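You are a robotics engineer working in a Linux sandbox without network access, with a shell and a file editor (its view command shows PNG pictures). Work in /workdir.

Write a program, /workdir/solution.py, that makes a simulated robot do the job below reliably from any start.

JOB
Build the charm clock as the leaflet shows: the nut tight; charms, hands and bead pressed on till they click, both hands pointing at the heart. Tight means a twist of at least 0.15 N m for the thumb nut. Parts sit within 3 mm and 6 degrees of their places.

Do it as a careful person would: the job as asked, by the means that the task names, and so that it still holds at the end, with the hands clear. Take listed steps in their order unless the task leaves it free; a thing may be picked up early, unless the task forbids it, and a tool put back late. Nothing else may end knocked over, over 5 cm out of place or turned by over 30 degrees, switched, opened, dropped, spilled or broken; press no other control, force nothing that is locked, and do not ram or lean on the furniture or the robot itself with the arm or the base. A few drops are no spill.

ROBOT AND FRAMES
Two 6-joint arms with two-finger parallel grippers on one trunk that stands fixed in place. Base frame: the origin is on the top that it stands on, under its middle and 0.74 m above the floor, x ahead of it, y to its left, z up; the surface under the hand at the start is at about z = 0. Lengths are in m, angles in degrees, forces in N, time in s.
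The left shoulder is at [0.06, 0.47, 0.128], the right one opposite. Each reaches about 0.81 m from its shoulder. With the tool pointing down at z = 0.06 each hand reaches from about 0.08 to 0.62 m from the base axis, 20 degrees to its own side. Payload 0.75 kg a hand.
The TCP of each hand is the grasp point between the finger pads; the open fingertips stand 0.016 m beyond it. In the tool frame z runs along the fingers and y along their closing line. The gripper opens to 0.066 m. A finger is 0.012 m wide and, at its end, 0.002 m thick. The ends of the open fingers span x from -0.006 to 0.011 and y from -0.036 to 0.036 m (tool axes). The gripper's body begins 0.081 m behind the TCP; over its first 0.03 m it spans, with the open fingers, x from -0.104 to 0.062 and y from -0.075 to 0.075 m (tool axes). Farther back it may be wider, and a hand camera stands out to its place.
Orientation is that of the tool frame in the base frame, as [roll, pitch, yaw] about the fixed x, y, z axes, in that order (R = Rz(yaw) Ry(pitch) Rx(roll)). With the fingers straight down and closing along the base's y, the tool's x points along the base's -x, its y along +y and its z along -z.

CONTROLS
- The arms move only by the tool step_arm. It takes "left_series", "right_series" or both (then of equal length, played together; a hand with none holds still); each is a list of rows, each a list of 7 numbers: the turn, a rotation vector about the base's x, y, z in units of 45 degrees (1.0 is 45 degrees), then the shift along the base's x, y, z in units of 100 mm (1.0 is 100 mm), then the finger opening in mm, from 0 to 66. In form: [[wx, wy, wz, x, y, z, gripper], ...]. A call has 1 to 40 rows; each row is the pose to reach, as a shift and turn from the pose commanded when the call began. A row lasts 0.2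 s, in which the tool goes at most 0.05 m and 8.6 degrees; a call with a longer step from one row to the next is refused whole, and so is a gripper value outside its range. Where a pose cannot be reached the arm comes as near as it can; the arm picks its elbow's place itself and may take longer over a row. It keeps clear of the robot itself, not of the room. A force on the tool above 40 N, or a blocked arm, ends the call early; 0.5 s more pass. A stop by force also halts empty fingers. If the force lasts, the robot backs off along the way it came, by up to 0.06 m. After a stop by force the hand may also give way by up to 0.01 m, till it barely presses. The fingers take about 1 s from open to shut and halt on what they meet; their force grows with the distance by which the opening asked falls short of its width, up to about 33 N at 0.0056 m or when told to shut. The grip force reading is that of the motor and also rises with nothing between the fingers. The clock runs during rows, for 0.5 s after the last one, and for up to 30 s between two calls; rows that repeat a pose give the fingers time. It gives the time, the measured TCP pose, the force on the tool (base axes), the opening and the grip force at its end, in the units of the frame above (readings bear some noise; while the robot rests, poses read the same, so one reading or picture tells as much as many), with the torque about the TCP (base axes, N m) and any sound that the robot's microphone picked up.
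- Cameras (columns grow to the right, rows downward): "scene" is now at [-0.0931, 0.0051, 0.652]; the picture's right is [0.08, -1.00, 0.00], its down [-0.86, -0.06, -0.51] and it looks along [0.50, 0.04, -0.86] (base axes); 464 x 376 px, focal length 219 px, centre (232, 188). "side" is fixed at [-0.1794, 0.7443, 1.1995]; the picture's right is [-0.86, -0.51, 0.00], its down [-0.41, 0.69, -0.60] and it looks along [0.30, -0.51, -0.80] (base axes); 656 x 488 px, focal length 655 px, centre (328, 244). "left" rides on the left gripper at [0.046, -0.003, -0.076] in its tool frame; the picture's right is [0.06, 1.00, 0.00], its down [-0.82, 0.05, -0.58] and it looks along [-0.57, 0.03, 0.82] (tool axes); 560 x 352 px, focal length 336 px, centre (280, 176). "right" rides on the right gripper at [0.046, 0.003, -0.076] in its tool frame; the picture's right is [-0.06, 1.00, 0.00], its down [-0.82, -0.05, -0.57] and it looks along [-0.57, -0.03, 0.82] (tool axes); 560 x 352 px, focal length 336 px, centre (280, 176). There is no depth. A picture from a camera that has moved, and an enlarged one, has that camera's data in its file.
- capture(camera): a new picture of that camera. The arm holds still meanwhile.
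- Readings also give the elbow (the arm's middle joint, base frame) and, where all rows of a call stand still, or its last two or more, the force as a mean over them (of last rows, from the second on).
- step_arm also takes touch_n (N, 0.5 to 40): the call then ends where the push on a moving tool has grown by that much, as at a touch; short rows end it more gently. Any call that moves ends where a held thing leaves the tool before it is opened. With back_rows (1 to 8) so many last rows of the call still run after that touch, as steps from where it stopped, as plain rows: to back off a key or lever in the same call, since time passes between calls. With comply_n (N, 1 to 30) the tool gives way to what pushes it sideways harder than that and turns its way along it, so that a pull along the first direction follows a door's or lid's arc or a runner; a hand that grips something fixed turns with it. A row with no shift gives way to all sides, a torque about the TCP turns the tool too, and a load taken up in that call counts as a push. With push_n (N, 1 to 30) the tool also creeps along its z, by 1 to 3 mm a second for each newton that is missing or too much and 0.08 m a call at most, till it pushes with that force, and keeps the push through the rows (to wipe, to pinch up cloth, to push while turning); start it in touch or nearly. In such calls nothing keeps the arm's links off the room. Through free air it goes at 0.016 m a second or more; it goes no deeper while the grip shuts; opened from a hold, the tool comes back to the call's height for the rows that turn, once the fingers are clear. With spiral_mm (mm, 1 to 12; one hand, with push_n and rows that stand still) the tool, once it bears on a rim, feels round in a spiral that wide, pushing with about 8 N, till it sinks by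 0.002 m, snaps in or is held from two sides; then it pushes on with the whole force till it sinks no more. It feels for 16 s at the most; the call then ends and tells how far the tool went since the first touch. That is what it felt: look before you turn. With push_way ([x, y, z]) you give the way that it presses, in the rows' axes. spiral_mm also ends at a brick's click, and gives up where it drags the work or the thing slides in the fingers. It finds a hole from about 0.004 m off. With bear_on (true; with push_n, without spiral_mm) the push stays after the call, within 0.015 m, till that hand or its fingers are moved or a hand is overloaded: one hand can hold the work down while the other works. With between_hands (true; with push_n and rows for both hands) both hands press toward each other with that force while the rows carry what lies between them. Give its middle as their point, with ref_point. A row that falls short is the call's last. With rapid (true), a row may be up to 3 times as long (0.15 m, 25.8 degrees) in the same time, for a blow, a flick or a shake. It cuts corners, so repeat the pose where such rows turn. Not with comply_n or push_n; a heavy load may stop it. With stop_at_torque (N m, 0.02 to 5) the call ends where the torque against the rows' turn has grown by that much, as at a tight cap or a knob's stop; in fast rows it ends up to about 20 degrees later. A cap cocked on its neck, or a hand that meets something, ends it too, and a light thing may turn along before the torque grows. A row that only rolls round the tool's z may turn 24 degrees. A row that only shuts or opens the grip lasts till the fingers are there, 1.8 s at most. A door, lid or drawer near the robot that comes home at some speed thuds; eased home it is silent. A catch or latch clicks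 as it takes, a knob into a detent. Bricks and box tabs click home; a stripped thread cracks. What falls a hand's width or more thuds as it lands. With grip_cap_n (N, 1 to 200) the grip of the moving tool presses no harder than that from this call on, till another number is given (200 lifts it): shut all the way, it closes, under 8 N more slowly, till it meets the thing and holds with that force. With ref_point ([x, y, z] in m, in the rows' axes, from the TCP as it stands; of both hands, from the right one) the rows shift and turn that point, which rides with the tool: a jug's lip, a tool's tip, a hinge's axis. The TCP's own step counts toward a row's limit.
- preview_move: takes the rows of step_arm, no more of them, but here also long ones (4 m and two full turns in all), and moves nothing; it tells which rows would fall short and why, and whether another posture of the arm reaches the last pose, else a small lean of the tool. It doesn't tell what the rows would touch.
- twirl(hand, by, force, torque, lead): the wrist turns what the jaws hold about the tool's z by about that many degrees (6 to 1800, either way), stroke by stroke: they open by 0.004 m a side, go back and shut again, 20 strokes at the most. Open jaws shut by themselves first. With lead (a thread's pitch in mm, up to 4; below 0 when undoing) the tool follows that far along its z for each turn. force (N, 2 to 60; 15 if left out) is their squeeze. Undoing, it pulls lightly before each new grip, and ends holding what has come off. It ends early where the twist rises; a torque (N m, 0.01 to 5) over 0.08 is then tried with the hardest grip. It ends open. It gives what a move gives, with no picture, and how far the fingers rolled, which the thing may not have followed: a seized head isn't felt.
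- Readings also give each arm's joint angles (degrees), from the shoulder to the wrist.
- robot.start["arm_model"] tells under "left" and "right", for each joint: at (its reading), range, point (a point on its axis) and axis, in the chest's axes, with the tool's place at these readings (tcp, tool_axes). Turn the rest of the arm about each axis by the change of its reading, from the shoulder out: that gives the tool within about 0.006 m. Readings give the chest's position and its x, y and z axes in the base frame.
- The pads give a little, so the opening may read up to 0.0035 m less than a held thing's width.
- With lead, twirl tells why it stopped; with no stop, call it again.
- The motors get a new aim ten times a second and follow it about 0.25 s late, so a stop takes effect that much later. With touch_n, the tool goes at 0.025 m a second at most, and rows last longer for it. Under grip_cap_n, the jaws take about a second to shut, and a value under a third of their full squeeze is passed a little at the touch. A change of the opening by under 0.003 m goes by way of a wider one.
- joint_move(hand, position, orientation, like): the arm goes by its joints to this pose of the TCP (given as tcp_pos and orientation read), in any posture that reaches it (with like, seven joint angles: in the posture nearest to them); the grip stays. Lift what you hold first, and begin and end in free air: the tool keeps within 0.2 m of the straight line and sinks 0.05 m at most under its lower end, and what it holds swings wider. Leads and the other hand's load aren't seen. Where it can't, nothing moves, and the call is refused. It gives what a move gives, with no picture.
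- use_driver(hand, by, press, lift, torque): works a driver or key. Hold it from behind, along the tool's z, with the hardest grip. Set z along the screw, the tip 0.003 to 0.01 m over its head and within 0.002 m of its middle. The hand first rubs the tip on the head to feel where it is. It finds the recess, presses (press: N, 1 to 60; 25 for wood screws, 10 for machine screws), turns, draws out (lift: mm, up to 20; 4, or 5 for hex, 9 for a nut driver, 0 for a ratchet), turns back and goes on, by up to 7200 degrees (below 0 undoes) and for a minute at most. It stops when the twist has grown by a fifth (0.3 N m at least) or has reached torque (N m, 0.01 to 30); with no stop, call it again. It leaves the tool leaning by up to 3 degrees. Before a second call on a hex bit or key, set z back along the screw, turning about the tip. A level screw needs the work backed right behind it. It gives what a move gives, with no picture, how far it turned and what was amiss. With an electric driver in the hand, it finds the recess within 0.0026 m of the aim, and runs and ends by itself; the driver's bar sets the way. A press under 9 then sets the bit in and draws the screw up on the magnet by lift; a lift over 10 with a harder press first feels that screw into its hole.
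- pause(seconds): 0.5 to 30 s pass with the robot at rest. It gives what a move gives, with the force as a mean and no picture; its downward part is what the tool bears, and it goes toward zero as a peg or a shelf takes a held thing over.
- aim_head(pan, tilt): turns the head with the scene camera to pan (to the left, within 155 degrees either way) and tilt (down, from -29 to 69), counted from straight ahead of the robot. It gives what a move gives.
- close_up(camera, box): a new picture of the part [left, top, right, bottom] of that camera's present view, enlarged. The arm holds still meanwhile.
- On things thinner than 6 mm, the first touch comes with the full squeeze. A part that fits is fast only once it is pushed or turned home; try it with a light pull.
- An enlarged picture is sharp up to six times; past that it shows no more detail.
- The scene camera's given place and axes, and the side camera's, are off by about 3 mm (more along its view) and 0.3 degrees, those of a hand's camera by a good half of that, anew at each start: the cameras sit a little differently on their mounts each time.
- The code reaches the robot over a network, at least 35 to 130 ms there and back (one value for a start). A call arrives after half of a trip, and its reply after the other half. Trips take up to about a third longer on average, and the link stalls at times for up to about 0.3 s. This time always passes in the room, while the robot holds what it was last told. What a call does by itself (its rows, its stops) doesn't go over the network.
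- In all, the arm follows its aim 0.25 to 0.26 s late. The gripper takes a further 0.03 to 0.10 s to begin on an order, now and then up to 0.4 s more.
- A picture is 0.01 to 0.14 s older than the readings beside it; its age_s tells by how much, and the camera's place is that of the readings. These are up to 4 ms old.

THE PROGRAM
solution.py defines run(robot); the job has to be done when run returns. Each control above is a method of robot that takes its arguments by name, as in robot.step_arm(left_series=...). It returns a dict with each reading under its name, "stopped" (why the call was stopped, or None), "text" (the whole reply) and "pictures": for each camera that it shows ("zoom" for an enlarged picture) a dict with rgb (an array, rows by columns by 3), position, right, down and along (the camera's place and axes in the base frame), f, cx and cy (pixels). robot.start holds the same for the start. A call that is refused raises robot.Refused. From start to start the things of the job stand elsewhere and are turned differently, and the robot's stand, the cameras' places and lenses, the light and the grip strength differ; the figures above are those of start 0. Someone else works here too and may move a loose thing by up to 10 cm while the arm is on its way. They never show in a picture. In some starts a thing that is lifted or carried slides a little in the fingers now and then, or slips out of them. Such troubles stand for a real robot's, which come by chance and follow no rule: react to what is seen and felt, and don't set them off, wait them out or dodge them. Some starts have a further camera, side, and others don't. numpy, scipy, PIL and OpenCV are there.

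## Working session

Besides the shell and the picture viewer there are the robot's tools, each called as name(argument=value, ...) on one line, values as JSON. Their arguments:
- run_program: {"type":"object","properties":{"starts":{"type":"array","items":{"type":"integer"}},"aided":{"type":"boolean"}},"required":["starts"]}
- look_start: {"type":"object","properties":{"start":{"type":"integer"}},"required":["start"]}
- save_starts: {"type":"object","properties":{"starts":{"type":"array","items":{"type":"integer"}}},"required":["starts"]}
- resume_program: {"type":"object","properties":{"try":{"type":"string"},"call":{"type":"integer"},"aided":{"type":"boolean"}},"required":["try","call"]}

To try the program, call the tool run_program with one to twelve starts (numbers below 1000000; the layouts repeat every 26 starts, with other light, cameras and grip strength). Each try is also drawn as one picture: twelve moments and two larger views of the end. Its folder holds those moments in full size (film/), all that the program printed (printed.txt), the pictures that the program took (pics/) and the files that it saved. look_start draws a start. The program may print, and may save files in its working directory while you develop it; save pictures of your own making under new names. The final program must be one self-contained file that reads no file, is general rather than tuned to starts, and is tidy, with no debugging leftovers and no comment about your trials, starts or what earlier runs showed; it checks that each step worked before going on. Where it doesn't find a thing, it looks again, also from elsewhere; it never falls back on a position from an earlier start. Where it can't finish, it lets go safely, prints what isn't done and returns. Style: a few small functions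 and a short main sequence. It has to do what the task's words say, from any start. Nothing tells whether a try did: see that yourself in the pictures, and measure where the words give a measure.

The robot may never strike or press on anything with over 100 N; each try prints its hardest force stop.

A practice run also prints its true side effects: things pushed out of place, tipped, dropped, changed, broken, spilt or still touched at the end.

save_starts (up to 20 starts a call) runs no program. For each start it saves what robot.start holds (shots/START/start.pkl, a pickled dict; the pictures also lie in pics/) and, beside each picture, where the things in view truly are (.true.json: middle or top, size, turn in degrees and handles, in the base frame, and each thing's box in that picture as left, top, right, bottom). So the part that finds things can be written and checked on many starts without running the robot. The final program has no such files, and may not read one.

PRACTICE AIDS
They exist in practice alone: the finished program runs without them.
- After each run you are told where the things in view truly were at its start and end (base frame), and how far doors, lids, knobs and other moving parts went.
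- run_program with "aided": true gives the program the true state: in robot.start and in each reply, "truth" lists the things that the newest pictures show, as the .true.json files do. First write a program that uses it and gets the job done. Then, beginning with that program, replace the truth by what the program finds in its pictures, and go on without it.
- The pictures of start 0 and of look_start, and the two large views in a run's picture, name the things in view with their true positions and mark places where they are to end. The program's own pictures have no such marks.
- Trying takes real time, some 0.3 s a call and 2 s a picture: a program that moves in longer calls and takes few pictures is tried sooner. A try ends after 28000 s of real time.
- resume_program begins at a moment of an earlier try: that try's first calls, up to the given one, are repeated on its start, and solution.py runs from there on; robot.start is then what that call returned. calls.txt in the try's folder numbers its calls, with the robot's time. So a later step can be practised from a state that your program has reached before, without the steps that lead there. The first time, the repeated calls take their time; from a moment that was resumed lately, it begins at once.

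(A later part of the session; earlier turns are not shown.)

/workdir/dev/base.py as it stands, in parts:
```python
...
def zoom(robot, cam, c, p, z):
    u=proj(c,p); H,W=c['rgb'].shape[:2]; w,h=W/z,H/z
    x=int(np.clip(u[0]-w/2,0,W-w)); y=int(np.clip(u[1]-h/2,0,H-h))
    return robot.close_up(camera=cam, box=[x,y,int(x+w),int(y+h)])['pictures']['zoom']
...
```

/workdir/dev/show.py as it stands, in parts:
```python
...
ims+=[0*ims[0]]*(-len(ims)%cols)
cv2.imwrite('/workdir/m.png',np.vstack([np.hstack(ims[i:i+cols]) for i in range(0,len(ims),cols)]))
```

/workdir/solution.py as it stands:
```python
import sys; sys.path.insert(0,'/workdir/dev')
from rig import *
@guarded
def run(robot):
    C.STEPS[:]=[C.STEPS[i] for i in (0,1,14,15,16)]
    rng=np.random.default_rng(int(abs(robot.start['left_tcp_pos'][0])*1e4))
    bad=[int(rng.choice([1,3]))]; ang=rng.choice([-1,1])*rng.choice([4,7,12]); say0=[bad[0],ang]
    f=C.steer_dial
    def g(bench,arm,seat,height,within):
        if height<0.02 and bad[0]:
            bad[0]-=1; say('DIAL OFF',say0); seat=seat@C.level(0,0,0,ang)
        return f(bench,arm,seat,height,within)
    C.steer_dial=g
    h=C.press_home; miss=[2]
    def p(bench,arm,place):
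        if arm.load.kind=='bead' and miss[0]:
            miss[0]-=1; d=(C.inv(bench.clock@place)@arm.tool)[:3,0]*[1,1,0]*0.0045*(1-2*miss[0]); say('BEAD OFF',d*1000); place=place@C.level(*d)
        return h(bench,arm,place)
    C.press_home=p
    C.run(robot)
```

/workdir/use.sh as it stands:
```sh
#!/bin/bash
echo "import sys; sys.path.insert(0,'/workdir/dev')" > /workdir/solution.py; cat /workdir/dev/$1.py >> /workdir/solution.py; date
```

```bash
cd /workdir && cat src/a_geometry.py; sed -n 72,207p src/c_vision.py; cat dev/build.py dev/lint.py
```

```text
"""Builds the charm clock: dial, thumb nut, twelve charms, two hands and the bead.

The head camera finds the parts roughly. The hand cameras then fit 3D models to
the outlines of the part and of the clock, and the arm corrects until they agree.
Lengths are in m and angles in degrees; poses are 4 x 4 matrices in the base frame.
"""
import collections
import contextlib
import functools
from dataclasses import dataclass, replace

import cv2
import numpy as np
from scipy.spatial import KDTree
from scipy.spatial.transform import Rotation

MM = 0.001
UP = np.array([0.0, 0.0, 1.0])


class Trouble(Exception):
    """A step did not work."""


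FAILURES = (Trouble, ValueError, cv2.error)  # A picture that makes no sense may also upset the arithmetic.


# ---------------------------------------------------------------- poses

def pose(rotation=np.eye(3), position=(0, 0, 0)):
    T = np.eye(4)
    T[:3, :3], T[:3, 3] = rotation, position
    return T


def turn(degrees):
    return Rotation.from_rotvec(degrees, degrees=True).as_matrix()


def turn_of(R):
    return Rotation.from_matrix(R).as_rotvec(degrees=True)


def level(x, y, z=0.0, yaw=0.0):
    return pose(turn([0, 0, yaw]), (x, y, z))


def nudged(T, shift=(0, 0, 0), degrees=(0, 0, 0)):
    """T shifted, and turned about its own origin, in the base axes."""
    return pose(turn(degrees) @ T[:3, :3], T[:3, 3] + shift)


def gap(goal, T):
    """The shift and turn that take T to goal."""
    return goal[:3, 3] - T[:3, 3], turn_of(goal[:3, :3] @ T[:3, :3].T)


def moved_like(T, seen):
    """T, slid and turned in the level plane to where it was seen."""
    shift, turned = gap(seen, T)
    return nudged(T, shift * [1, 1, 0], turned * UP)


def carry(T, points):
    return np.asarray(points) @ T[:3, :3].T + T[:3, 3]


def wrap(angle, period=360.0):
    return (angle + period / 2) % period - period / 2


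def bearing(vector):
    return np.degrees(np.arctan2(vector[1], vector[0]))


def polar(radius, angle):
    return np.stack([radius * np.cos(np.radians(angle)), radius * np.sin(np.radians(angle))], -1)


def yaw_of(T):
    return bearing(T[:2, 0])


def tilt_of(T):
    return np.degrees(np.arccos(np.clip(T[2, 2], -1, 1)))


def righting(T):
    """The smallest turn that sets T's z axis upright."""
    axis = np.cross(T[:3, 2], [0, 0, 1])
    return axis / max(norm(axis), 1e-9) * tilt_of(T)


inv, norm = np.linalg.inv, np.linalg.norm




def sample(image, pixels):
    pixels = pixels.astype(np.float32)
    return cv2.remap(image, pixels[..., 0], pixels[..., 1], cv2.INTER_LINEAR, borderMode=cv2.BORDER_REPLICATE)


def paint(canvas, view, solid, T, value, grow=0):
    """Draws the solid's image."""
    rings = np.round(np.clip(view.project(carry(T, solid.rings)), -9000, 9000) * 16).astype(np.int32)
    if solid.convex:
        shapes = [cv2.convexHull(rings.reshape(-1, 2))]
    else:
        ahead = np.roll(rings, -1, 1)
        sides = np.stack([rings[:-1], ahead[:-1], ahead[1:], rings[1:]], 2)[:1 if T[2, 2] > 0.9 else None]
        shapes = [*rings, *sides.reshape(-1, 4, 2)]
    for shape in shapes:
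        cv2.fillPoly(canvas, [shape], value, cv2.LINE_8, 4)
        if grow:
            cv2.polylines(canvas, [shape], True, value, 2 * grow, cv2.LINE_8, 4)


def outline(view, solids, T):
    """The visible outline: points of the model, their outward normals in the picture, and colours."""
    eye = carry(inv(T), view.pose[:3, 3])
    solids = sorted(solids, key=lambda s: (round(s.rings[0, 0, 2], 4), -norm(s.middle - eye)))
    labels = np.zeros(view.size[::-1], np.uint8)
    for k, solid in enumerate(solids, 1):
        paint(labels, view, solid, T, k)
    labels |= view.hidden()
    colours = np.array([""] + [s.colour for s in solids] + [""] * (255 - len(solids)))
    found = [(np.zeros((0, 3)), np.zeros((0, 2)), colours[:0])]
    for k, solid in enumerate(solids, 1):
        if not solid.colour:
            continue
        points, along, outward = solid.rim(eye)
        pixels, ahead, out = (view.project(carry(T, points + 1e-4 * d)) for d in (0, along, outward))
        normals = (ahead - pixels)[:, ::-1] * [1, -1]
        normals *= np.sign(np.sum(normals * (out - pixels), 1))[:, None] / (norm(normals, axis=1)[:, None] + 1e-12)
        keep = view.shows(pixels, 5) & (view.local(carry(T, points))[:, 2] > 0.02)
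        points, pixels, normals = points[keep], pixels[keep], normals[keep]
        inner, outer = (labels[tuple(np.round(pixels + d * normals).astype(int).T[::-1])] for d in (-1.5, 2.5))
        keep = (colours[inner] == solid.colour) & (outer < k) & (colours[outer] != solid.colour)
        found.append((points[keep], normals[keep], colours[np.full(keep.sum(), k)]))
    return [np.concatenate(column) for column in zip(*found)]


def edge_offsets(view, pixels, normals, colours, reach):
    """How far along each normal the colour's edge lies (pixels), and how clear it is (0 to 1)."""
    step = max(0.5, reach / 16)
    ticks = np.arange(-reach, reach + step / 2, step)
    line = pixels[:, None] + normals[:, None] * ticks[:, None]
    out = normals[:, None]
    fall = np.zeros(line.shape[:2])
    for colour in set(colours):
        mine, span = colours == colour, max(2.5, 1.5 * step)
        image = view.likeness(colour)
        fall[mine] = sample(image, (line - span * out)[mine]) - sample(image, (line + span * out)[mine])
    clear = np.clip(fall * 1.6, 0, 1) * view.shows(line, 2)
    sharp = norm(sample(view.rgb, line - 1.2 * step * out) - sample(view.rgb, line + 1.2 * step * out), axis=-1)
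    score = clear * (sharp + 0.01) * np.exp(-0.5 * (ticks / reach) ** 2)
    best, rows = np.clip(score.argmax(1), 1, len(ticks) - 2), np.arange(len(pixels))
    before, peak, after = (score[rows, best + i] for i in (-1, 0, 1))
    fine = np.clip(0.5 * (after - before) / np.maximum(2 * peak - before - after, 1e-9), -1, 1)
    return ticks[best] + fine * step, clear[rows, best] * (peak >= np.maximum(before, after))


def slide(view, solids, T, reach):
    """Slides the model across the picture to where its outline matches best. Gives the pose and a score."""
    points, normals, colours = outline(view, solids, T)
    if len(points) < 10:
        return T, 0.0
    keep = slice(None, None, 1 + len(points) // 250)
    points, normals, colours = carry(T, points[keep]), normals[keep], colours[keep]
    scale = view.scale(points.mean(0))
    step = max(1.0, reach * scale / 10)
    ticks = np.arange(-int(reach * scale / step), int(reach * scale / step) + 1) * step
    shifts = np.stack(np.meshgrid(ticks, ticks), -1).reshape(-1, 1, 2)
    score = np.zeros(len(shifts))
    for colour in set(colours):
        mine = colours == colour
        pixels, out = view.project(points[mine]) + shifts, normals[mine] * max(2.0, step)
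        fall = sample(view.likeness(colour), pixels - out) - sample(view.likeness(colour), pixels + out)
        score += np.clip(fall, -0.3, 1).sum(1) / len(points)
    best = np.argmax(score * (1 - 0.1 * (norm(shifts[:, 0], axis=1) / (reach * scale)) ** 2))
    return nudged(T, view.pose[:3, :2] @ shifts[best, 0] / scale), score[best]


def best_of(found):
    """Of pairs of a pose and its score, the best."""
    return max(found, key=lambda pair: pair[1])


def best_few(found, count):
    return [T for T, _ in sorted(found, key=lambda pair: -pair[1])[:count]]


def edge_misses(view, solids, T, reach):
    """A row for each point of the outline, in pixels: its move with each of the pose's six numbers,
    the offset of its edge, how clear that is, the offset that still counts as a hit, and its noise."""
    points, normals, colours = outline(view, solids, T)
    if len(points) < 5:
        return np.zeros((0, 10))
    points = carry(T, points)
    pixels, scale = view.project(points), view.scale(points.mean(0))
    span = max(reach * scale, 0.7 * MM * scale, 3.0)
    offsets, clear = edge_offsets(view, pixels, normals, colours, span)
    steps = [1e-5] * 3 + [0.01] * 3
    moves = [carry(nudged(T, x[:3], x[3:]) @ inv(T), points) for x in np.diag(steps)]
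    slopes = np.sum((view.project(np.array(moves)) - pixels) * normals, -1).T / steps
    noise = np.hypot(0.5, 0.15 * MM * scale) * np.sqrt(max(1, len(points) / 80))
    return np.c_[slopes, offsets, clear, np.full((len(points), 2), [max(span / 4, 0.8), noise])]


def fit(view, solids, T, reach, slack, prior=None):
    """Moves the model until its outline lies on the edges in the picture.

    slack tells how far it may well be from prior: x, y, z and three turns.
    Gives the pose and the share of the outline that found its edge.
    """
    prior = T if prior is None else prior
    stiffness = np.diag(1 / np.square(slack))
    for stage in (1, 0.6, 0.35, 0.2, 0.1, 0.1):
        rows = edge_misses(view, solids, T, reach * stage)
        if not len(rows):
            return T, 0.0
        slopes, (offsets, clear, spread, noise) = rows[:, :6], rows[:, 6:].T
        x = np.zeros(6)
        for softness in (3, 2, 1, 1, 1):
            weights = clear / (1 + ((offsets - slopes @ x) / (spread * softness)) ** 2) ** 2 / noise ** 2
            x = np.linalg.solve(slopes.T * weights @ slopes + stiffness,
                                slopes.T * weights @ offsets + stiffness @ np.r_[gap(prior, T)])
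        T = nudged(T, x[:3], x[3:])
    return T, np.mean((clear > 0.3) & (np.abs(offsets - slopes @ x) < 1.8 * spread))


import glob
s=''.join(open(f).read() for f in sorted(glob.glob('/workdir/src/[a-z]_*.py')))
open('/workdir/dev/clock.py','w').write(s.rstrip()+'\n')
import ast,re,sys,collections
src=open('/workdir/dev/clock.py').read()
tree=ast.parse(src)
names=collections.Counter(re.findall(r'[A-Za-z_][A-Za-z_0-9]*',src))
for n in ast.walk(tree):
    if isinstance(n,(ast.FunctionDef,ast.ClassDef)) and names[n.name]<2 and not n.name.startswith('__'): print('unused def',n.name)
    if isinstance(n,ast.Attribute) and isinstance(n.ctx,ast.Store) and names[n.attr]<2: print('unused attr',n.attr)
    if isinstance(n,(ast.Import,ast.ImportFrom)):
        for a in n.names:
            if names[a.asname or a.name]<2: print('unused import',a.name)
for n in tree.body:
    if isinstance(n,ast.Assign):
        for t in ast.walk(n):
            if isinstance(t,ast.Name) and isinstance(t.ctx,ast.Store) and names[t.id]<2: print('unused const',t.id)
for f in ast.walk(tree):
    if isinstance(f,ast.FunctionDef):
        st={x.id for x in ast.walk(f) if isinstance(x,ast.Name) and isinstance(x.ctx,ast.Store)}|{a.arg for a in f.args.args}
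        ld={x.id for x in ast.walk(f) if isinstance(x,ast.Name) and isinstance(x.ctx,ast.Load)}
        u=st-ld-{'_','self'}
        if u: print('unused local',f.name,u)
        if f.end_lineno-f.lineno>28: print('long fn',f.name,f.end_lineno-f.lineno)
L=[(i+1,len(l)) for i,l in enumerate(src.split('\n')) if len(l)>120]
print(len(L),'long lines',L)
print('triple blanks',src.count('\n\n\n\n'))
```

```bash
cd /workdir && python3 dev/build.py && python3 dev/lint.py && cp dev/clock.py solution.py && cp solution.py solution_055.py && grep -c "" solution.py && grep -nE "open\(|import |workdir" solution.py
```

```text
0 long lines []
triple blanks 0
1877
7:import collections
8:import contextlib
9:import functools
10:from dataclasses import dataclass, replace
12:import cv2
13:import numpy as np
14:from scipy.spatial import KDTree
15:from scipy.spatial.transform import Rotation
```

run_program(starts=[1001,1002,1003,1004,1005,1006])

```text
start 1001: the program ran to its end; ended at 673 s after 772 calls; force stops 0; side effects: none; picture: runs/055_start1001/film.png
truly, at the start (base frame, m): clock case middle [0.228, 0.03, 0.037], turned 88.0 degrees; clock dial middle [0.225, 0.336, 0.016], turned 1.0 degrees; thumb nut middle [0.051, 0.29, 0.005], turned 136.0 degrees; flower charm middle [0.118, -0.217, 0.006], turned -78.0 degrees; star charm middle [0.153, -0.159, 0.006], turned 146.0 degrees; flower charm middle [0.209, -0.27, 0.006], turned -89.0 degrees; heart charm middle [0.239, -0.385, 0.006], turned -119.0 degrees; flower charm middle [0.254, -0.135, 0.006], turned -40.0 degrees; flower charm middle [0.269, -0.211, 0.006], turned -53.0 degrees; star charm middle [0.264, -0.285, 0.006], turned -3.0 degrees; flower charm middle [0.349, -0.332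, 0.006], turned 164.0 degrees; flower charm middle [0.378, -0.072, 0.006], turned -138.0 degrees; star charm middle [0.327, -0.183, 0.006], turned -178.0 degrees; flower charm middle [0.404, -0.252, 0.006], turned -146.0 degrees; flower charm middle [0.18, -0.406, 0.006], turned -172.0 degrees; hour hand middle [0.221, 0.209, 0.005], turned -35.0 degrees
truly, at the end (base frame, m): clock case middle [0.218, 0.045, 0.037], turned 86.0 degrees; clock dial middle [0.218, 0.046, 0.032], turned 87.0 degrees; thumb nut middle [0.218, 0.045, 0.044], turned 142.0 degrees; flower charm middle [0.178, -0.017, 0.036], turned -57.0 degrees; star charm middle [0.221, 0.12, 0.036], turned 159.0 degrees; flower charm middle [0.185, 0.111, 0.036], turned -57.0 degrees; heart charm middle [0.144, 0.05, 0.036], turned 87.0 degrees; flower charm middle [0.285, 0.079, 0.036], turned -57.0 degrees; flower charm middle [0.281, 0.005, 0.036], turned -57.0 degrees; star charm middle [0.293, 0.042, 0.036], turned 15.0 degrees; flower charm middle [0.251, -0.021, 0.036], turned -129.0 degrees; flower charm middle [0.156, 0.086, 0.036], turned -129.0 degrees; star charm middle [0.213, -0.029, 0.036], turned -129.0 degrees; flower charm middle [0.258, 0.107, 0.036], turned -128.0 degrees; flower charm middle [0.152, 0.013, 0.036], turned 86.0 degrees; hour hand middle [0.199, 0.046, 0.055], turned 86.0 degrees
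hour hand: the hour hand popped off again
hour hand: the hour hand popped off again
The clock is built.

start 1002: the program ran to its end; ended at 700 s after 682 calls; force stops 0; side effects: none; picture: runs/055_start1002/film.png
truly, at the start (base frame, m): clock case middle [0.256, 0.006, 0.037], turned -98.0 degrees; clock dial middle [0.127, 0.287, 0.014], turned -176.0 degrees; thumb nut middle [0.403, 0.014, 0.005], turned 147.0 degrees; flower charm middle [0.159, -0.194, 0.006], turned 98.0 degrees; star charm middle [0.053, -0.126, 0.006], turned 137.0 degrees; flower charm middle [0.22, -0.326, 0.006], turned 161.0 degrees; heart charm middle [0.154, -0.299, 0.006], turned 116.0 degrees; flower charm middle [0.12, -0.137, 0.006], turned -87.0 degrees; flower charm middle [0.225, -0.246, 0.006], turned -53.0 degrees; star charm middle [0.167, -0.247, 0.006], turned -1.0 degrees; flower charm middle [0.287, -0.441, 0.006], turned -134.0 degrees; flower charm middle [0.333, -0.171, 0.006], turned 77.0 degrees; star charm middle [0.305, -0.229, 0.006], turned 92.0 degrees; flower charm middle [0.327, -0.285, 0.006], turned -83.0 degrees; flower charm middle [0.442, -0.349, 0.006], turned 57.0 degrees; hour hand middle [0.1, 0.146, 0.005], turned -35.0 degrees
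truly, at the end (base frame, m): clock case middle [0.25, 0.005, 0.037], turned -86.0 degrees; clock dial middle [0.251, 0.005, 0.032], turned -85.0 degrees; thumb nut middle [0.25, 0.005, 0.044], turned 128.0 degrees; flower charm middle [0.283, 0.073, 0.036], turned 58.0 degrees; star charm middle [0.244, 0.08, 0.036], turned 130.0 degrees; flower charm middle [0.208, 0.066, 0.036], turned -157.0 degrees; heart charm middle [0.324, 0.011, 0.036], turned -86.0 degrees; flower charm middle [0.19, -0.038, 0.036], turned -85.0 degrees; flower charm middle [0.22, -0.062, 0.036], turned -13.0 degrees; star charm middle [0.258, -0.069, 0.036], turned -14.0 degrees; flower charm middle [0.293, -0.057, 0.036], turned -85.0 degrees; flower charm middle [0.183, 0.037, 0.036], turned 131.0 degrees; star charm middle [0.176, 0.0, 0.036], turned 130.0 degrees; flower charm middle [0.318, -0.027, 0.036], turned -86.0 degrees; flower charm middle [0.311, 0.048, 0.036], turned 131.0 degrees; hour hand middle [0.269, 0.007, 0.055], turned -85.0 degrees
hour hand: the hour hand slipped out
The clock is built.

start 1003: the program ran to its end; ended at 701 s after 807 calls; force stops 0; side effects: none; picture: runs/055_start1003/film.png
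truly, at the start (base frame, m): clock case middle [0.336, -0.042, 0.037], turned -94.0 degrees; clock dial middle [0.204, 0.269, 0.013], turned 28.0 degrees; thumb nut middle [0.473, 0.129, 0.005], turned -68.0 degrees; flower charm middle [0.285, -0.234, 0.006], turned 114.0 degrees; star charm middle [0.205, -0.259, 0.006], turned 53.0 degrees; flower charm middle [0.337, -0.333, 0.006], turned -155.0 degrees; heart charm middle [0.308, -0.45, 0.006], turned -137.0 degrees; flower charm middle [0.414, -0.22, 0.006], turned -104.0 degrees; flower charm middle [0.355, -0.26, 0.006], turned -33.0 degrees; star charm middle [0.229, -0.2, 0.006], turned -6.0 degrees; flower charm middle [0.417, -0.489, 0.006], turned -7.0 degrees; flower charm middle [0.484, -0.078, 0.006], turned 74.0 degrees; star charm middle [0.416, -0.273, 0.006], turned 140.0 degrees; flower charm middle [0.476, -0.417, 0.006], turned -178.0 degrees; flower charm middle [0.462, -0.343, 0.006], turned -92.0 degrees; hour hand middle [0.154, 0.115, 0.005], turned 39.0 degrees
truly, at the end (base frame, m): clock case middle [0.285, -0.087, 0.037], turned -106.0 degrees; clock dial middle [0.285, -0.087, 0.032], turned -106.0 degrees; thumb nut middle [0.285, -0.087, 0.044], turned -116.0 degrees; flower charm middle [0.336, -0.14, 0.036], turned 110.0 degrees; star charm middle [0.307, -0.015, 0.036], turned 38.0 degrees; flower charm middle [0.268, -0.016, 0.036], turned -106.0 degrees; heart charm middle [0.356, -0.108, 0.036], turned -106.0 degrees; flower charm middle [0.357, -0.07, 0.036], turned -107.0 degrees; flower charm middle [0.235, -0.033, 0.036], turned 37.0 degrees; star charm middle [0.216, -0.065, 0.036], turned 38.0 degrees; flower charm middle [0.304, -0.158, 0.036], turned 38.0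 degrees; flower charm middle [0.34, -0.035, 0.036], turned 38.0 degrees; star charm middle [0.263, -0.158, 0.036], turned -179.0 degrees; flower charm middle [0.232, -0.139, 0.036], turned -106.0 degrees; flower charm middle [0.214, -0.105, 0.036], turned -33.0 degrees; hour hand middle [0.303, -0.092, 0.055], turned -107.0 degrees
nut: the nut did not get tight
The clock is built.

start 1004: the program ran to its end; ended at 659 s after 708 calls; force stops 0; side effects: none; picture: runs/055_start1004/film.png
truly, at the start (base frame, m): clock case middle [0.308, -0.083, 0.037], turned -95.0 degrees; clock dial middle [0.222, 0.274, 0.014], turned 82.0 degrees; thumb nut middle [0.139, -0.026, 0.005], turned 23.0 degrees; flower charm middle [0.155, -0.256, 0.006], turned -3.0 degrees; star charm middle [0.11, -0.186, 0.006], turned -168.0 degrees; flower charm middle [0.219, -0.387, 0.006], turned -4.0 degrees; heart charm middle [0.037, -0.32, 0.006], turned -76.0 degrees; flower charm middle [0.301, -0.25, 0.006], turned 121.0 degrees; flower charm middle [0.319, -0.318, 0.006], turned -104.0 degrees; star charm middle [0.312, -0.395, 0.006], turned 37.0 degrees; flower charm middle [0.41, -0.445, 0.006], turned -71.0 degrees; flower charm middle [0.362, -0.26, 0.006], turned 98.0 degrees; flower charm middle [0.404, -0.354, 0.006], turned 67.0 degrees; flower charm middle [0.389, -0.526, 0.006], turned -144.0 degrees; hour hand middle [0.12, 0.074, 0.005], turned 3.0 degrees; centre bead middle [0.462, -0.2, 0.006], turned -73.0 degrees
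truly, at the end (base frame, m): clock case middle [0.299, -0.096, 0.037], turned -94.0 degrees; clock dial middle [0.299, -0.097, 0.032], turned -94.0 degrees; thumb nut middle [0.299, -0.096, 0.044], turned -6.0 degrees; flower charm middle [0.361, -0.139, 0.036], turned -23.0 degrees; star charm middle [0.224, -0.091, 0.036], turned -167.0 degrees; flower charm middle [0.268, -0.029, 0.036], turned 50.0 degrees; heart charm middle [0.373, -0.102, 0.036], turned -95.0 degrees; flower charm middle [0.331, -0.163, 0.036], turned 122.0 degrees; flower charm middle [0.341, -0.036, 0.036], turned -95.0 degrees; star charm middle [0.306, -0.022, 0.036], turned 49.0 degrees; flower charm middle [0.233, -0.129, 0.036], turned -22.0 degrees; flower charm middle [0.257, -0.157, 0.036], turned 121.0 degrees; star charm middle [0.292, -0.171, 0.036], turned -167.0 degrees; flower charm middle [0.237, -0.054, 0.036], turned 122.0 degrees; flower charm middle [0.366, -0.065, 0.036], turned -95.0 degrees; hour hand middle [0.317, -0.098, 0.055], turned -96.0 degrees
star at 6: the star is not where it was
The clock is built.

start 1005: the program ran to its end; ended at 687 s after 709 calls; force stops 0; side effects: none; picture: runs/055_start1005/film.png
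truly, at the start (base frame, m): clock case middle [0.366, -0.048, 0.037], turned -88.0 degrees; clock dial middle [0.391, 0.29, 0.024], turned -115.0 degrees; thumb nut middle [0.189, 0.231, 0.005], turned -48.0 degrees; flower charm middle [0.148, -0.127, 0.006], turned 136.0 degrees; star charm middle [0.359, -0.317, 0.006], turned -59.0 degrees; flower charm middle [0.082, -0.255, 0.006], turned 160.0 degrees; heart charm middle [0.257, -0.244, 0.006], turned 28.0 degrees; flower charm middle [0.371, -0.255, 0.006], turned 2.0 degrees; flower charm middle [0.231, -0.122, 0.006], turned -88.0 degrees; star charm middle [0.18, -0.244, 0.006], turned 84.0 degrees; flower charm middle [0.209, -0.439, 0.006], turned -174.0 degrees; flower charm middle [0.407, -0.197, 0.006], turned 143.0 degrees; star charm middle [0.437, -0.259, 0.006], turned -162.0 degrees; flower charm middle [0.49, -0.33, 0.006], turned -129.0 degrees; flower charm middle [0.418, -0.374, 0.006], turned 76.0 degrees; hour hand middle [0.239, 0.108, 0.005], turned -37.0 degrees
truly, at the end (base frame, m): clock case middle [0.361, -0.058, 0.037], turned -91.0 degrees; clock dial middle [0.361, -0.058, 0.032], turned -91.0 degrees; thumb nut middle [0.361, -0.058, 0.044], turned -64.0 degrees; flower charm middle [0.297, -0.019, 0.036], turned 125.0 degrees; star charm middle [0.361, -0.132, 0.036], turned -19.0 degrees; flower charm middle [0.396, -0.122, 0.036], turned 125.0 degrees; heart charm middle [0.435, -0.06, 0.036], turned -90.0 degrees; flower charm middle [0.326, 0.008, 0.036], turned 53.0 degrees; flower charm middle [0.323, -0.122, 0.036], turned -91.0 degrees; star charm middle [0.288, -0.055, 0.036], turned 53.0 degrees; flower charm middle [0.425, -0.022, 0.036], turned 125.0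 degrees; flower charm middle [0.399, 0.006, 0.036], turned 125.0 degrees; star charm middle [0.361, 0.016, 0.036], turned -163.0 degrees; flower charm middle [0.424, -0.097, 0.036], turned -90.0 degrees; flower charm middle [0.296, -0.093, 0.036], turned 125.0 degrees; hour hand middle [0.38, -0.059, 0.055], turned -91.0 degrees
star at 6: the star is not where it was
blue flower at 1: the blue flower at 1 popped off again
The clock is built.

start 1006: the program ran to its end; ended at 813 s after 854 calls; force stops 0; side effects: none; picture: runs/055_start1006/film.png
truly, at the start (base frame, m): clock case middle [0.183, 0.202, 0.037], turned -154.0 degrees; clock dial middle [0.297, 0.591, 0.016], turned -169.0 degrees; thumb nut middle [0.43, 0.29, 0.005], turned 151.0 degrees; flower charm middle [0.197, 0.006, 0.006], turned -127.0 degrees; star charm middle [0.226, -0.049, 0.006], turned -87.0 degrees; flower charm middle [0.116, -0.078, 0.006], turned -53.0 degrees; heart charm middle [0.26, -0.18, 0.006], turned 26.0 degrees; flower charm middle [0.455, 0.1, 0.006], turned 16.0 degrees; flower charm middle [0.328, -0.008, 0.006], turned -49.0 degrees; star charm middle [0.272, 0.015, 0.006], turned 8.0 degrees; flower charm middle [0.337, -0.142, 0.006], turned 12.0 degrees; flower charm middle [0.389, 0.108, 0.006], turned 143.0 degrees; star charm middle [0.423, -0.071, 0.006], turned 73.0 degrees; flower charm middle [0.5, -0.142, 0.006], turned 159.0 degrees; flower charm middle [0.574, -0.227, 0.006], turned -163.0 degrees; hour hand middle [0.379, 0.297, 0.005], turned -16.0 degrees
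truly, at the end (base frame, m): clock case middle [0.16, 0.251, 0.037], turned -157.0 degrees; clock dial middle [0.16, 0.251, 0.032], turned -156.0 degrees; thumb nut middle [0.16, 0.251, 0.044], turned 109.0 degrees; flower charm middle [0.086, 0.259, 0.036], turned -156.0 degrees; star charm middle [0.131, 0.318, 0.036], turned -84.0 degrees; flower charm middle [0.101, 0.294, 0.036], turned -84.0 degrees; heart charm middle [0.19, 0.183, 0.036], turned -156.0 degrees; flower charm middle [0.117, 0.192, 0.036], turned -12.0 degrees; flower charm middle [0.169, 0.325, 0.036], turned -12.0 degrees; star charm middle [0.094, 0.221, 0.036], turned -12.0 degrees; flower charm middle [0.205, 0.312, 0.036], turned 61.0 degrees; flower charm middle [0.151, 0.178, 0.036], turned 132.0 degrees; star charm middle [0.229, 0.282, 0.036], turned 61.0 degrees; flower charm middle [0.233, 0.243, 0.036], turned -156.0 degrees; flower charm middle [0.22, 0.206, 0.036], turned -84.0 degrees; hour hand middle [0.168, 0.234, 0.055], turned -155.0 degrees
hour hand: the hour hand popped off again
hour hand: the hour hand popped off again
hour hand: the hour hand popped off again
hour hand: the hour hand popped off again
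The clock is built.
```

```bash
cd /workdir; cat dev/final.py; ls runs/055_start1003 runs/055_start1003/film; ls runs/055_start1003/pics | tail -6; sed -n 100,112p runs/055_start1003/calls.txt | cut -c1-250
```

```text
"""end state from the truth in aided logs"""
import sys,glob,pickle,numpy as np
def wrap(a,p): return (a+p/2)%p-p/2
for a in sys.argv[1:]:
  for d in sorted(glob.glob(f'/workdir/runs/{a}*')):
    try: L=pickle.load(open(d+'/log.pkl','rb'))
    except Exception: continue
    for e in L[::-1]:
        T=e[3].get('truth') or []
        if len(T)>8 and any(t['name']=='clock case' for t in T): break
    else: continue
    c=next(t for t in T if t['name']=='clock case'); out=[]
    for t in T:
        if 'charm' in t['name'] or 'hand' in t['name'] or 'dial' in t['name']:
            p=72 if t['name'][:4] in('star','flow') else 360
            out.append(f"{t['name'][:2]}{wrap(t['yaw']-c['yaw'],p):+.0f}")
    print(d.split('/')[-1],e[0],'/',L[-1][0],' '.join(out))
runs/055_start1003:
calls.txt
film
film.png
pics
printed.txt
solution.py

runs/055_start1003/film:
00_0s.png
01_20s.png
02_59s.png
03_102s.png
04_142s.png
05_198s.png
06_290s.png
07_359s.png
08_444s.png
09_520s.png
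10_646s.png
11_701s.png
847_zoom.json
847_zoom.png
856_scene.json
856_scene.png
857_zoom.json
857_zoom.png
100 82.4 s step_arm
101 86.2 s step_arm
102 88.9 s step_arm
103 89.0 s capture
104 90.4 s step_arm
105 92.7 s step_arm
106 92.8 s capture
107 93.8 s step_arm
108 94.5 s step_arm
109 94.6 s capture
110 95.8 s step_arm
111 96.6 s step_arm
112 97.3 s step_arm
```

```bash
cd /workdir && cat > dev/last.py <<'E'
import sys,glob,re,cv2,numpy as np
ims=[]
for d in sorted(glob.glob(f'/workdir/runs/{sys.argv[1]}_*')):
    f=max(glob.glob(d+'/pics/*zoom.png'),key=lambda f:int(re.match(r'\d+',f.split('/')[-1]).group()))
    im=cv2.imread(f); h,w=im.shape[:2]; im=im[int(h*.1):int(h*.92),int(w*.12):int(w*.88)]; im=cv2.resize(im,(460,400),interpolation=cv2.INTER_AREA)
    cv2.putText(im,d.split('start')[-1],(3,16),0,0.6,(255,0,255),2); ims.append(im)
ims+=[0*ims[0]]*(-len(ims)%3)
cv2.imwrite('/workdir/m.png',np.vstack([np.hstack(ims[i:i+3]) for i in range(0,len(ims),3)]))
E
python3 dev/last.py 055
```

```text
(no output)
```

View /workdir/m.png

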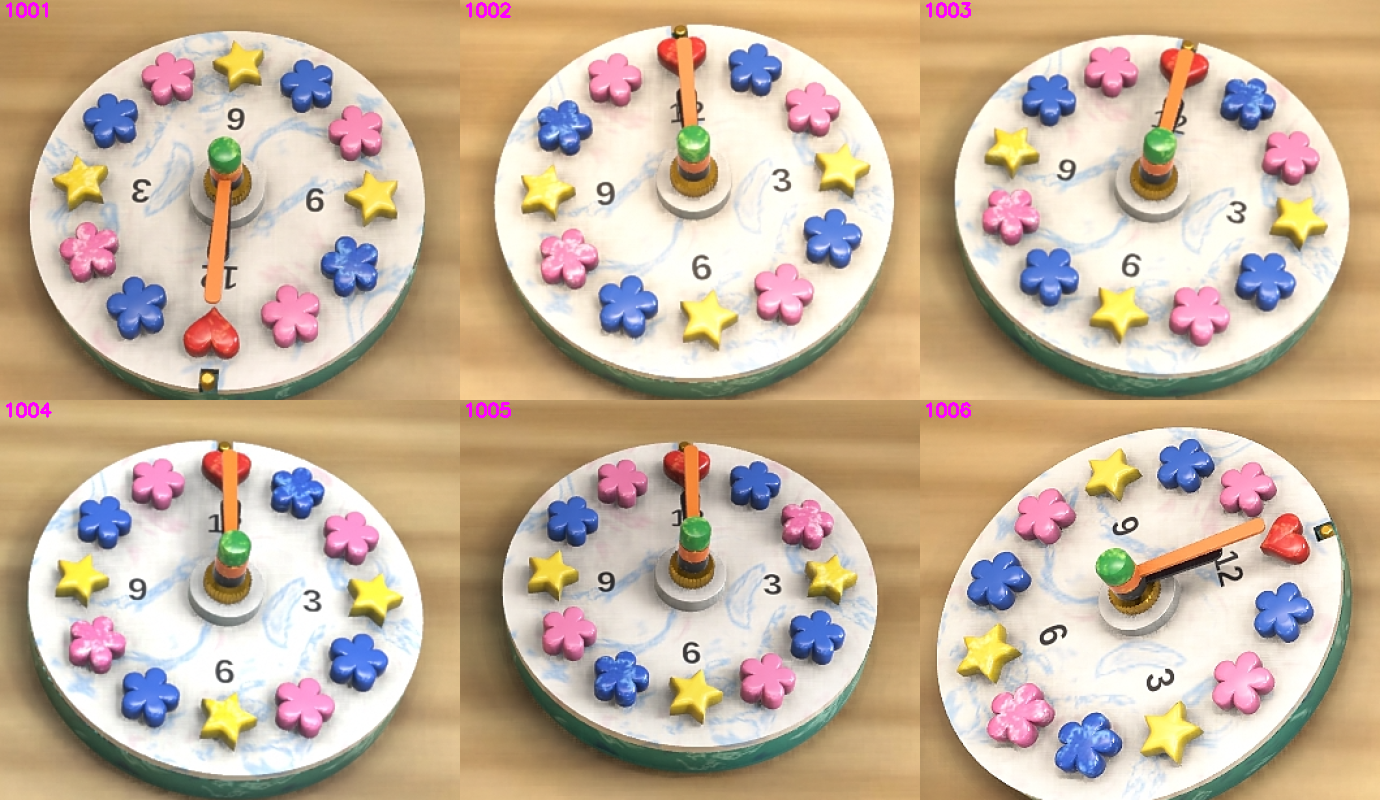

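```bash
cd /workdir && cat dev/t10.py; ./use.sh t10
```

```text
from rig import *
@guarded
def run(robot):
    C.STEPS[2:14]=[]
    C.run(robot)
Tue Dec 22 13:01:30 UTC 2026
```

run_program(starts=[1001,1003,1006], aided=true)

```text
start 1001: the program ran to its end; ended at 278 s after 289 calls; force stops 0; side effects: none; picture: runs/056_start1001/film.png
truly, at the start (base frame, m): clock case middle [0.228, 0.03, 0.037], turned 88.0 degrees; clock dial middle [0.225, 0.336, 0.016], turned 1.0 degrees; thumb nut middle [0.051, 0.29, 0.005], turned 136.0 degrees; flower charm middle [0.118, -0.217, 0.006], turned -78.0 degrees; star charm middle [0.153, -0.159, 0.006], turned 146.0 degrees; flower charm middle [0.209, -0.27, 0.006], turned -89.0 degrees; heart charm middle [0.239, -0.385, 0.006], turned -119.0 degrees; flower charm middle [0.254, -0.135, 0.006], turned -40.0 degrees; flower charm middle [0.269, -0.211, 0.006], turned -53.0 degrees; star charm middle [0.264, -0.285, 0.006], turned -3.0 degrees; flower charm middle [0.349, -0.332, 0.006], turned 164.0 degrees; flower charm middle [0.378, -0.072, 0.006], turned -138.0 degrees; star charm middle [0.327, -0.183, 0.006], turned -178.0 degrees; flower charm middle [0.404, -0.252, 0.006], turned -146.0 degrees; flower charm middle [0.18, -0.406, 0.006], turned -172.0 degrees; hour hand middle [0.221, 0.209, 0.005], turned -35.0 degrees
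truly, at the end (base frame, m): clock case middle [0.22, 0.044, 0.037], turned 85.0 degrees; clock dial middle [0.22, 0.045, 0.032], turned 84.0 degrees; thumb nut middle [0.22, 0.044, 0.044], turned 138.0 degrees; flower charm middle [0.118, -0.217, 0.006], turned -78.0 degrees; star charm middle [0.153, -0.159, 0.006], turned 146.0 degrees; flower charm middle [0.209, -0.27, 0.006], turned -89.0 degrees; heart charm middle [0.239, -0.385, 0.006], turned -119.0 degrees; flower charm middle [0.254, -0.135, 0.006], turned -40.0 degrees; flower charm middle [0.269, -0.211, 0.006], turned -53.0 degrees; star charm middle [0.264, -0.285, 0.006], turned -3.0 degrees; flower charm middle [0.349, -0.332, 0.006], turned 164.0 degrees; flower charm middle [0.378, -0.072, 0.006], turned -138.0 degrees; star charm middle [0.327, -0.183, 0.006], turned -178.0 degrees; flower charm middle [0.404, -0.252, 0.006], turned -146.0 degrees; flower charm middle [0.18, -0.406, 0.006], turned -172.0 degrees; hour hand middle [0.201, 0.047, 0.055], turned 84.0 degrees
The clock is built.

start 1003: the program ran to its end; ended at 288 s after 299 calls; force stops 0; side effects: none; picture: runs/056_start1003/film.png
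truly, at the start (base frame, m): clock case middle [0.336, -0.042, 0.037], turned -94.0 degrees; clock dial middle [0.204, 0.269, 0.013], turned 28.0 degrees; thumb nut middle [0.473, 0.129, 0.005], turned -68.0 degrees; flower charm middle [0.285, -0.234, 0.006], turned 114.0 degrees; star charm middle [0.205, -0.259, 0.006], turned 53.0 degrees; flower charm middle [0.337, -0.333, 0.006], turned -155.0 degrees; heart charm middle [0.308, -0.45, 0.006], turned -137.0 degrees; flower charm middle [0.414, -0.22, 0.006], turned -104.0 degrees; flower charm middle [0.355, -0.26, 0.006], turned -33.0 degrees; star charm middle [0.229, -0.2, 0.006], turned -6.0 degrees; flower charm middle [0.417, -0.489, 0.006], turned -7.0 degrees; flower charm middle [0.484, -0.078, 0.006], turned 74.0 degrees; star charm middle [0.416, -0.273, 0.006], turned 140.0 degrees; flower charm middle [0.476, -0.417, 0.006], turned -178.0 degrees; flower charm middle [0.462, -0.343, 0.006], turned -92.0 degrees; hour hand middle [0.154, 0.115, 0.005], turned 39.0 degrees
truly, at the end (base frame, m): clock case middle [0.329, -0.055, 0.037], turned -94.0 degrees; clock dial middle [0.329, -0.055, 0.032], turned -93.0 degrees; thumb nut middle [0.329, -0.055, 0.044], turned -95.0 degrees; flower charm middle [0.285, -0.234, 0.006], turned 114.0 degrees; star charm middle [0.205, -0.259, 0.006], turned 53.0 degrees; flower charm middle [0.337, -0.333, 0.006], turned -155.0 degrees; heart charm middle [0.308, -0.45, 0.006], turned -137.0 degrees; flower charm middle [0.414, -0.22, 0.006], turned -104.0 degrees; flower charm middle [0.355, -0.26, 0.006], turned -33.0 degrees; star charm middle [0.229, -0.2, 0.006], turned -6.0 degrees; flower charm middle [0.417, -0.489, 0.006], turned -7.0 degrees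; flower charm middle [0.484, -0.078, 0.006], turned 74.0 degrees; star charm middle [0.416, -0.273, 0.006], turned 140.0 degrees; flower charm middle [0.476, -0.417, 0.006], turned -178.0 degrees; flower charm middle [0.462, -0.343, 0.006], turned -92.0 degrees; hour hand middle [0.348, -0.056, 0.055], turned -94.0 degrees
The clock is built.

start 1006: the program ran to its end; ended at 260 s after 267 calls; force stops 0; side effects: none; picture: runs/056_start1006/film.png
truly, at the start (base frame, m): clock case middle [0.183, 0.202, 0.037], turned -154.0 degrees; clock dial middle [0.297, 0.591, 0.016], turned -169.0 degrees; thumb nut middle [0.43, 0.29, 0.005], turned 151.0 degrees; flower charm middle [0.197, 0.006, 0.006], turned -127.0 degrees; star charm middle [0.226, -0.049, 0.006], turned -87.0 degrees; flower charm middle [0.116, -0.078, 0.006], turned -53.0 degrees; heart charm middle [0.26, -0.18, 0.006], turned 26.0 degrees; flower charm middle [0.455, 0.1, 0.006], turned 16.0 degrees; flower charm middle [0.328, -0.008, 0.006], turned -49.0 degrees; star charm middle [0.272, 0.015, 0.006], turned 8.0 degrees; flower charm middle [0.337, -0.142, 0.006], turned 12.0 degrees; flower charm middle [0.389, 0.108, 0.006], turned 143.0 degrees; star charm middle [0.423, -0.071, 0.006], turned 73.0 degrees; flower charm middle [0.5, -0.142, 0.006], turned 159.0 degrees; flower charm middle [0.574, -0.227, 0.006], turned -163.0 degrees; hour hand middle [0.379, 0.297, 0.005], turned -16.0 degrees
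truly, at the end (base frame, m): clock case middle [0.172, 0.226, 0.037], turned -149.0 degrees; clock dial middle [0.172, 0.226, 0.032], turned -148.0 degrees; thumb nut middle [0.172, 0.226, 0.044], turned 105.0 degrees; flower charm middle [0.197, 0.006, 0.006], turned -127.0 degrees; star charm middle [0.226, -0.049, 0.006], turned -87.0 degrees; flower charm middle [0.116, -0.078, 0.006], turned -53.0 degrees; heart charm middle [0.26, -0.18, 0.006], turned 26.0 degrees; flower charm middle [0.455, 0.1, 0.006], turned 16.0 degrees; flower charm middle [0.328, -0.008, 0.006], turned -49.0 degrees; star charm middle [0.272, 0.015, 0.006], turned 8.0 degrees; flower charm middle [0.337, -0.142, 0.006], turned 12.0 degrees; flower charm middle [0.389, 0.108, 0.006], turned 143.0 degrees; star charm middle [0.423, -0.071, 0.006], turned 73.0 degrees; flower charm middle [0.5, -0.142, 0.006], turned 159.0 degrees; flower charm middle [0.574, -0.227, 0.006], turned -163.0 degrees; hour hand middle [0.182, 0.21, 0.055], turned -148.0 degrees
The clock is built.
```

```bash
cd /workdir && cp solution_055.py solution.py; for d in runs/0{48,54,56}_*; do echo "${d#runs/}: $(grep 'stroke twist' $d/out.txt | awk '{printf "%s ",$4}')"; done; awk '/stroke twist/{n++} n>=2' runs/056_start1003/out.txt | awk '/DONE nut/{exit} 1' | cut -c1-120 | tail -42
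```

```text
048_start312: 0.00 0.00 0.00 0.00 0.00 0.00 0.36 
048_start314: 0.00 0.00 0.00 0.00 0.00 0.00 0.40 
048_start315: 0.00 0.00 0.00 0.00 0.00 0.00 0.35 
048_start316: 0.00 0.00 0.00 0.00 0.00 0.00 0.33 
048_start317: 0.00 0.00 0.00 0.00 0.00 0.00 0.37 
048_start318: 0.00 0.00 0.00 0.00 0.00 0.00 0.33 
048_start320: 0.00 0.00 0.00 0.00 0.00 0.00 0.36 
048_start321: 0.00 0.00 0.00 0.00 0.00 0.00 0.28 
048_start322: 0.00 0.00 0.00 0.00 0.00 0.00 0.34 
048_start324: 0.00 0.00 0.00 0.00 0.00 0.00 0.32 
048_start332: 0.00 0.00 0.00 0.00 0.00 0.00 0.33 
048_start334: 0.00 0.00 0.00 0.00 0.00 0.00 0.37 
054_start312: 0.00 0.00 0.00 0.00 0.00 0.00 0.33 
054_start320: 0.00 0.00 0.00 0.00 0.00 0.00 0.39 
054_start321: 0.00 0.00 0.00 0.00 0.00 0.00 0.26 
054_start334: 0.00 0.00 0.00 0.00 0.00 0.00 0.35 
056_start1001: 0.00 0.00 0.00 0.00 0.00 0.00 0.25 
056_start1003: 0.00 0.00 0.00 0.00 0.00 0.00 0.26 
056_start1006: 0.00 0.00 0.00 0.00 0.00 0.00 0.38 
[154|150s]    r cmd[ 0.0  0.0 -3.0]0° got[ 0.1 -0.1 -0.1] z59.9 F[1.5 1.8 6.0] Tz-0.03 w21.4 
[155|151s]    r cmd[ 0.0  0.0 -3.0]0° got[0.0 0.0 0.0] z59.9 F[ 0.4 -0.7  8.3] Tz-0.03 w21.4 
[156|152s]    r cmd[ 0.0  0.0 -3.0]0° got[ 0.0  0.0 -0.2] z59.7 F[-1.6 -2.6 10.1] Tz-0.04 w21.4 
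[157|156s]    twirl 324 roll -160.6 z58.5 Fz7.4 Tz0.03 w21.5  
[158|156s]    r cmd[0.0 0.0 6.0]0° got[-1.0 -0.8  0.0] z58.5 F[-1.2 -2.0 -0.9] Tz0.04 w21.5 
[159|157s]    r cmd[ 0.0  0.0 12.0]0° got[-0.7 -0.9  6.1] z64.6 F[-1.1 -1.6 -1.5] Tz0.00 w46.2 
[159|157s] stroke twist 0.00
[160|161s]    twirl -323 roll 160.7 z62.4 Fz-0.6 Tz0.00 w46.2  
[161|161s]  clock [329.3 -47.2  -0.9] y-7.8 t0.0 d [-1.4 -1.6 -0.1] lean [-0.1  1.2  0.0] share 1.00
[162|162s]    r cmd[ 0.3 -2.3 -2.7]1° got[ 0.6 -0.7 -2.1] z60.2 F[ 2.4  4.9 -0.3] Tz0.00 w46.2 
[163|163s]    r cmd[-0.4 -1.6 -0.5]0° got[-1.1 -2.1 -1.2] z59.0 F[3.3 5.4 0.5] Tz0.00 w46.2 
[164|163s]  clock [329.6 -47.1  -0.8] y-8.0 t0.0 d [0.3 0.1 0.2] lean [-0.1  1.1  0.0] share 1.00
[165|164s]    r cmd[0.0 0.0 0.0]0° got[-0.8  1.2  0.5] z59.4 F[ 3.9  5.8 -0.5] Tz-0.01 w22.5 
[166|165s]    r cmd[ 0.0  0.0 -6.0]0° got[ 0.5  0.4 -0.1] z59.3 F[1.8 3.0 4.1] Tz-0.01 w21.6 
[167|165s]    r cmd[ 0.0  0.0 -3.0]0° got[ 0.0 -0.1  0.0] z59.3 F[0.8 1.5 6.0] Tz-0.04 w21.6 
[168|166s]    r cmd[ 0.0  0.0 -3.0]0° got[ 0.0 -0.1  0.0] z59.3 F[-0.4  0.1  7.2] Tz-0.05 w21.6 
[169|167s]    r cmd[ 0.0  0.0 -3.0]0° got[0.4 0.1 0.0] z59.3 F[-0.9 -1.4 10.5] Tz-0.03 w21.6 
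[170|172s]    twirl 324 roll -160.8 z57.4 Fz9.8 Tz0.07 w21.6  
[171|173s]    r cmd[0.0 0.0 6.0]0° got[0.0 0.0 0.0] z57.4 F[-1.3 -1.1  0.8] Tz0.01 w21.5 
[172|174s]    r cmd[ 0.0  0.0 12.0]0° got[-0.6 -1.8  3.9] z61.3 F[-0.3  0.0 -1.9] Tz0.03 w45.4 
[172|174s] stroke twist 0.00
[173|178s]    twirl -323 roll 161.1 z62.9 Fz-0.9 Tz-0.01 w45.4  
[174|178s]  clock [328.1 -49.1  -0.8] y-7.8 t0.0 d [-1.5 -2.0 -0.1] lean [-0.1  1.2  0.0] share 1.00
[175|178s]    r cmd[-0.9 -0.1 -3.0]1° got[-0.5  0.3 -2.7] z60.1 F[ 2.1  5.5 -0.7] Tz0.02 w45.4 
[176|178s]  clock [328.3 -49.4  -0.7] y-7.8 t0.0 d [ 0.3 -0.3  0.2] lean [-0.1  1.1  0.0] share 1.00
[177|180s]    r cmd[0.0 0.0 0.0]0° got[-0.5  1.5 -0.2] z60.0 F[3.3 4.5 0.2] Tz-0.06 w22.1 
[178|180s]    r cmd[ 0.0  0.0 -6.0]0° got[ 0.8  0.5 -0.1] z59.9 F[1.3 1.4 5.3] Tz-0.04 w21.7 
[179|181s]    r cmd[ 0.0  0.0 -3.0]0° got[ 0.0 -0.1  0.0] z59.9 F[-0.3  1.1  5.9] Tz0.00 w21.7 
[180|182s]    r cmd[ 0.0  0.0 -3.0]0° got[ 0.1  0.1 -0.3] z59.6 F[-1.5 -0.7  8.7] Tz-0.03 w21.7 
[181|183s]    r cmd[ 0.0  0.0 -3.0]0° got[ 0.3  0.2 -0.7] z58.9 F[ 0.1 -0.4 10.1] Tz-0.04 w21.7 
[182|187s]    twirl 324 roll -128.2 z56.2 Fz0.0 Tz-0.17 w21.9 STOP 
[183|187s]    r cmd[ 0.0  0.0 -6.0]0° got[ 0.0 -0.1 -0.1] z56.1 F[-2.0 -2.8  6.6] Tz-0.13 w21.3 
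[184|188s]    r cmd[ 0.0  0.0 -3.0]0° got[ 0.1  0.1 -0.5] z55.6 F[-2.0 -4.6 11.5] Tz-0.07 w21.3 
[185|189s]    twirl 5 roll -130.8 z55.4 Fz9.2 Tz0.10 w21.3  
[186|190s]    twirl 5 roll -135.3 z55.0 Fz6.6 Tz0.16 w21.3  
[187|190s]    twirl 5 roll -140.3 z55.0 Fz4.5 Tz0.20 w22.0  
[188|191s]    twirl 5 roll -145.4 z54.9 Fz3.3 Tz0.18 w22.2  
[189|192s]    twirl 5 roll -149.9 z54.9 Fz4.7 Tz0.26 w21.5  
[190|193s]    r cmd[0.0 0.0 6.0]0° got[-1.6 -2.9  0.0] z54.9 F[-2.2 -1.1  0.2] Tz0.05 w21.5 
[191|194s]    r cmd[0.0 0.0 6.0]0° got[ 0.2 -2.1  1.2] z56.1 F[-1.6 -1.8 -0.8] Tz0.02 w45.3 
[191|194s] stroke twist 0.26
[192|195s]    r cmd[ 0.0  0.0 40.0]0° got[ 0.9 -0.1 30.9] z87.0 F[ 0.7  0.3 -1.8] Tz-0.02 w45.3 
```

```bash
cd /workdir && awk '$1>85 && $1<330 {printf "%s%s ", ($3=="capture"?"\n"$1"@"$2" C":""), ($3=="step_arm"?sprintf("%.1f",$2-t):($3=="capture"?"":$3)); t=$2}' runs/055_start1003/calls.txt | cut -c1-150
```

```text
s s s s s s s s s s s s s s s s s s s s s s s s s s s s s s s s s s s s s s s s s s s s s s s s s s s s s s s s s s s s s s s s s s s s s s s s s s s 
```

```bash
cd /workdir && awk '$1>85 && $1<330 {if($4=="step_arm") printf "%.1f ",$2-t; else printf "%s%s", substr($4,1,2), ($4=="capture"? $1"\n":" ")} {t=$2}' runs/055_start1003/calls.txt | awk 'NF>5' | cut -c1-170
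```

```text
0.8 0.7 0.8 0.7 0.8 0.7 0.8 0.7 0.8 0.7 0.8 6.1 0.9 1.2 3.8 2.7 ca103
1.2 0.8 0.7 4.4 0.7 1.3 3.9 ca117
1.2 0.8 0.7 0.8 3.9 0.8 1.2 4.1 ca132
1.2 0.7 0.8 0.7 0.8 4.0 0.7 1.3 3.9 ca144
1.2 0.8 0.7 0.8 0.7 4.0 0.7 0.8 3.9 ca156
1.3 0.7 0.8 0.7 0.8 3.9 0.8 1.2 4.0 ca168
1.2 0.8 0.7 0.8 3.9 0.8 0.7 4.0 ca179
1.2 0.7 0.8 0.7 0.8 4.3 0.8 0.7 0.8 0.9 0.8 0.7 0.9 1.3 3.8 ca197
1.2 0.8 0.7 0.8 0.7 1.5 0.7 0.8 0.7 0.8 0.7 0.8 0.7 0.8 0.7 0.8 1.2 1.4 ca220
1.3 0.7 0.8 0.7 0.8 1.3 0.8 0.7 0.8 0.7 0.8 0.7 0.9 1.2 1.2 ca243
1.2 0.8 1.4 0.7 0.8 0.7 0.8 0.7 0.8 0.7 0.8 1.2 1.4 ca261
1.3 0.7 1.6 0.7 1.2 0.8 0.7 0.8 0.7 0.8 1.3 1.3 ca277
1.2 0.8 0.7 0.8 0.8 0.8 0.7 0.8 0.8 0.7 0.8 0.7 0.8 0.7 5.4 1.3 ca302
1.2 0.8 0.9 0.7 0.8 0.7 0.9 0.7 0.8 0.7 0.7 0.8 0.9 ca324
```

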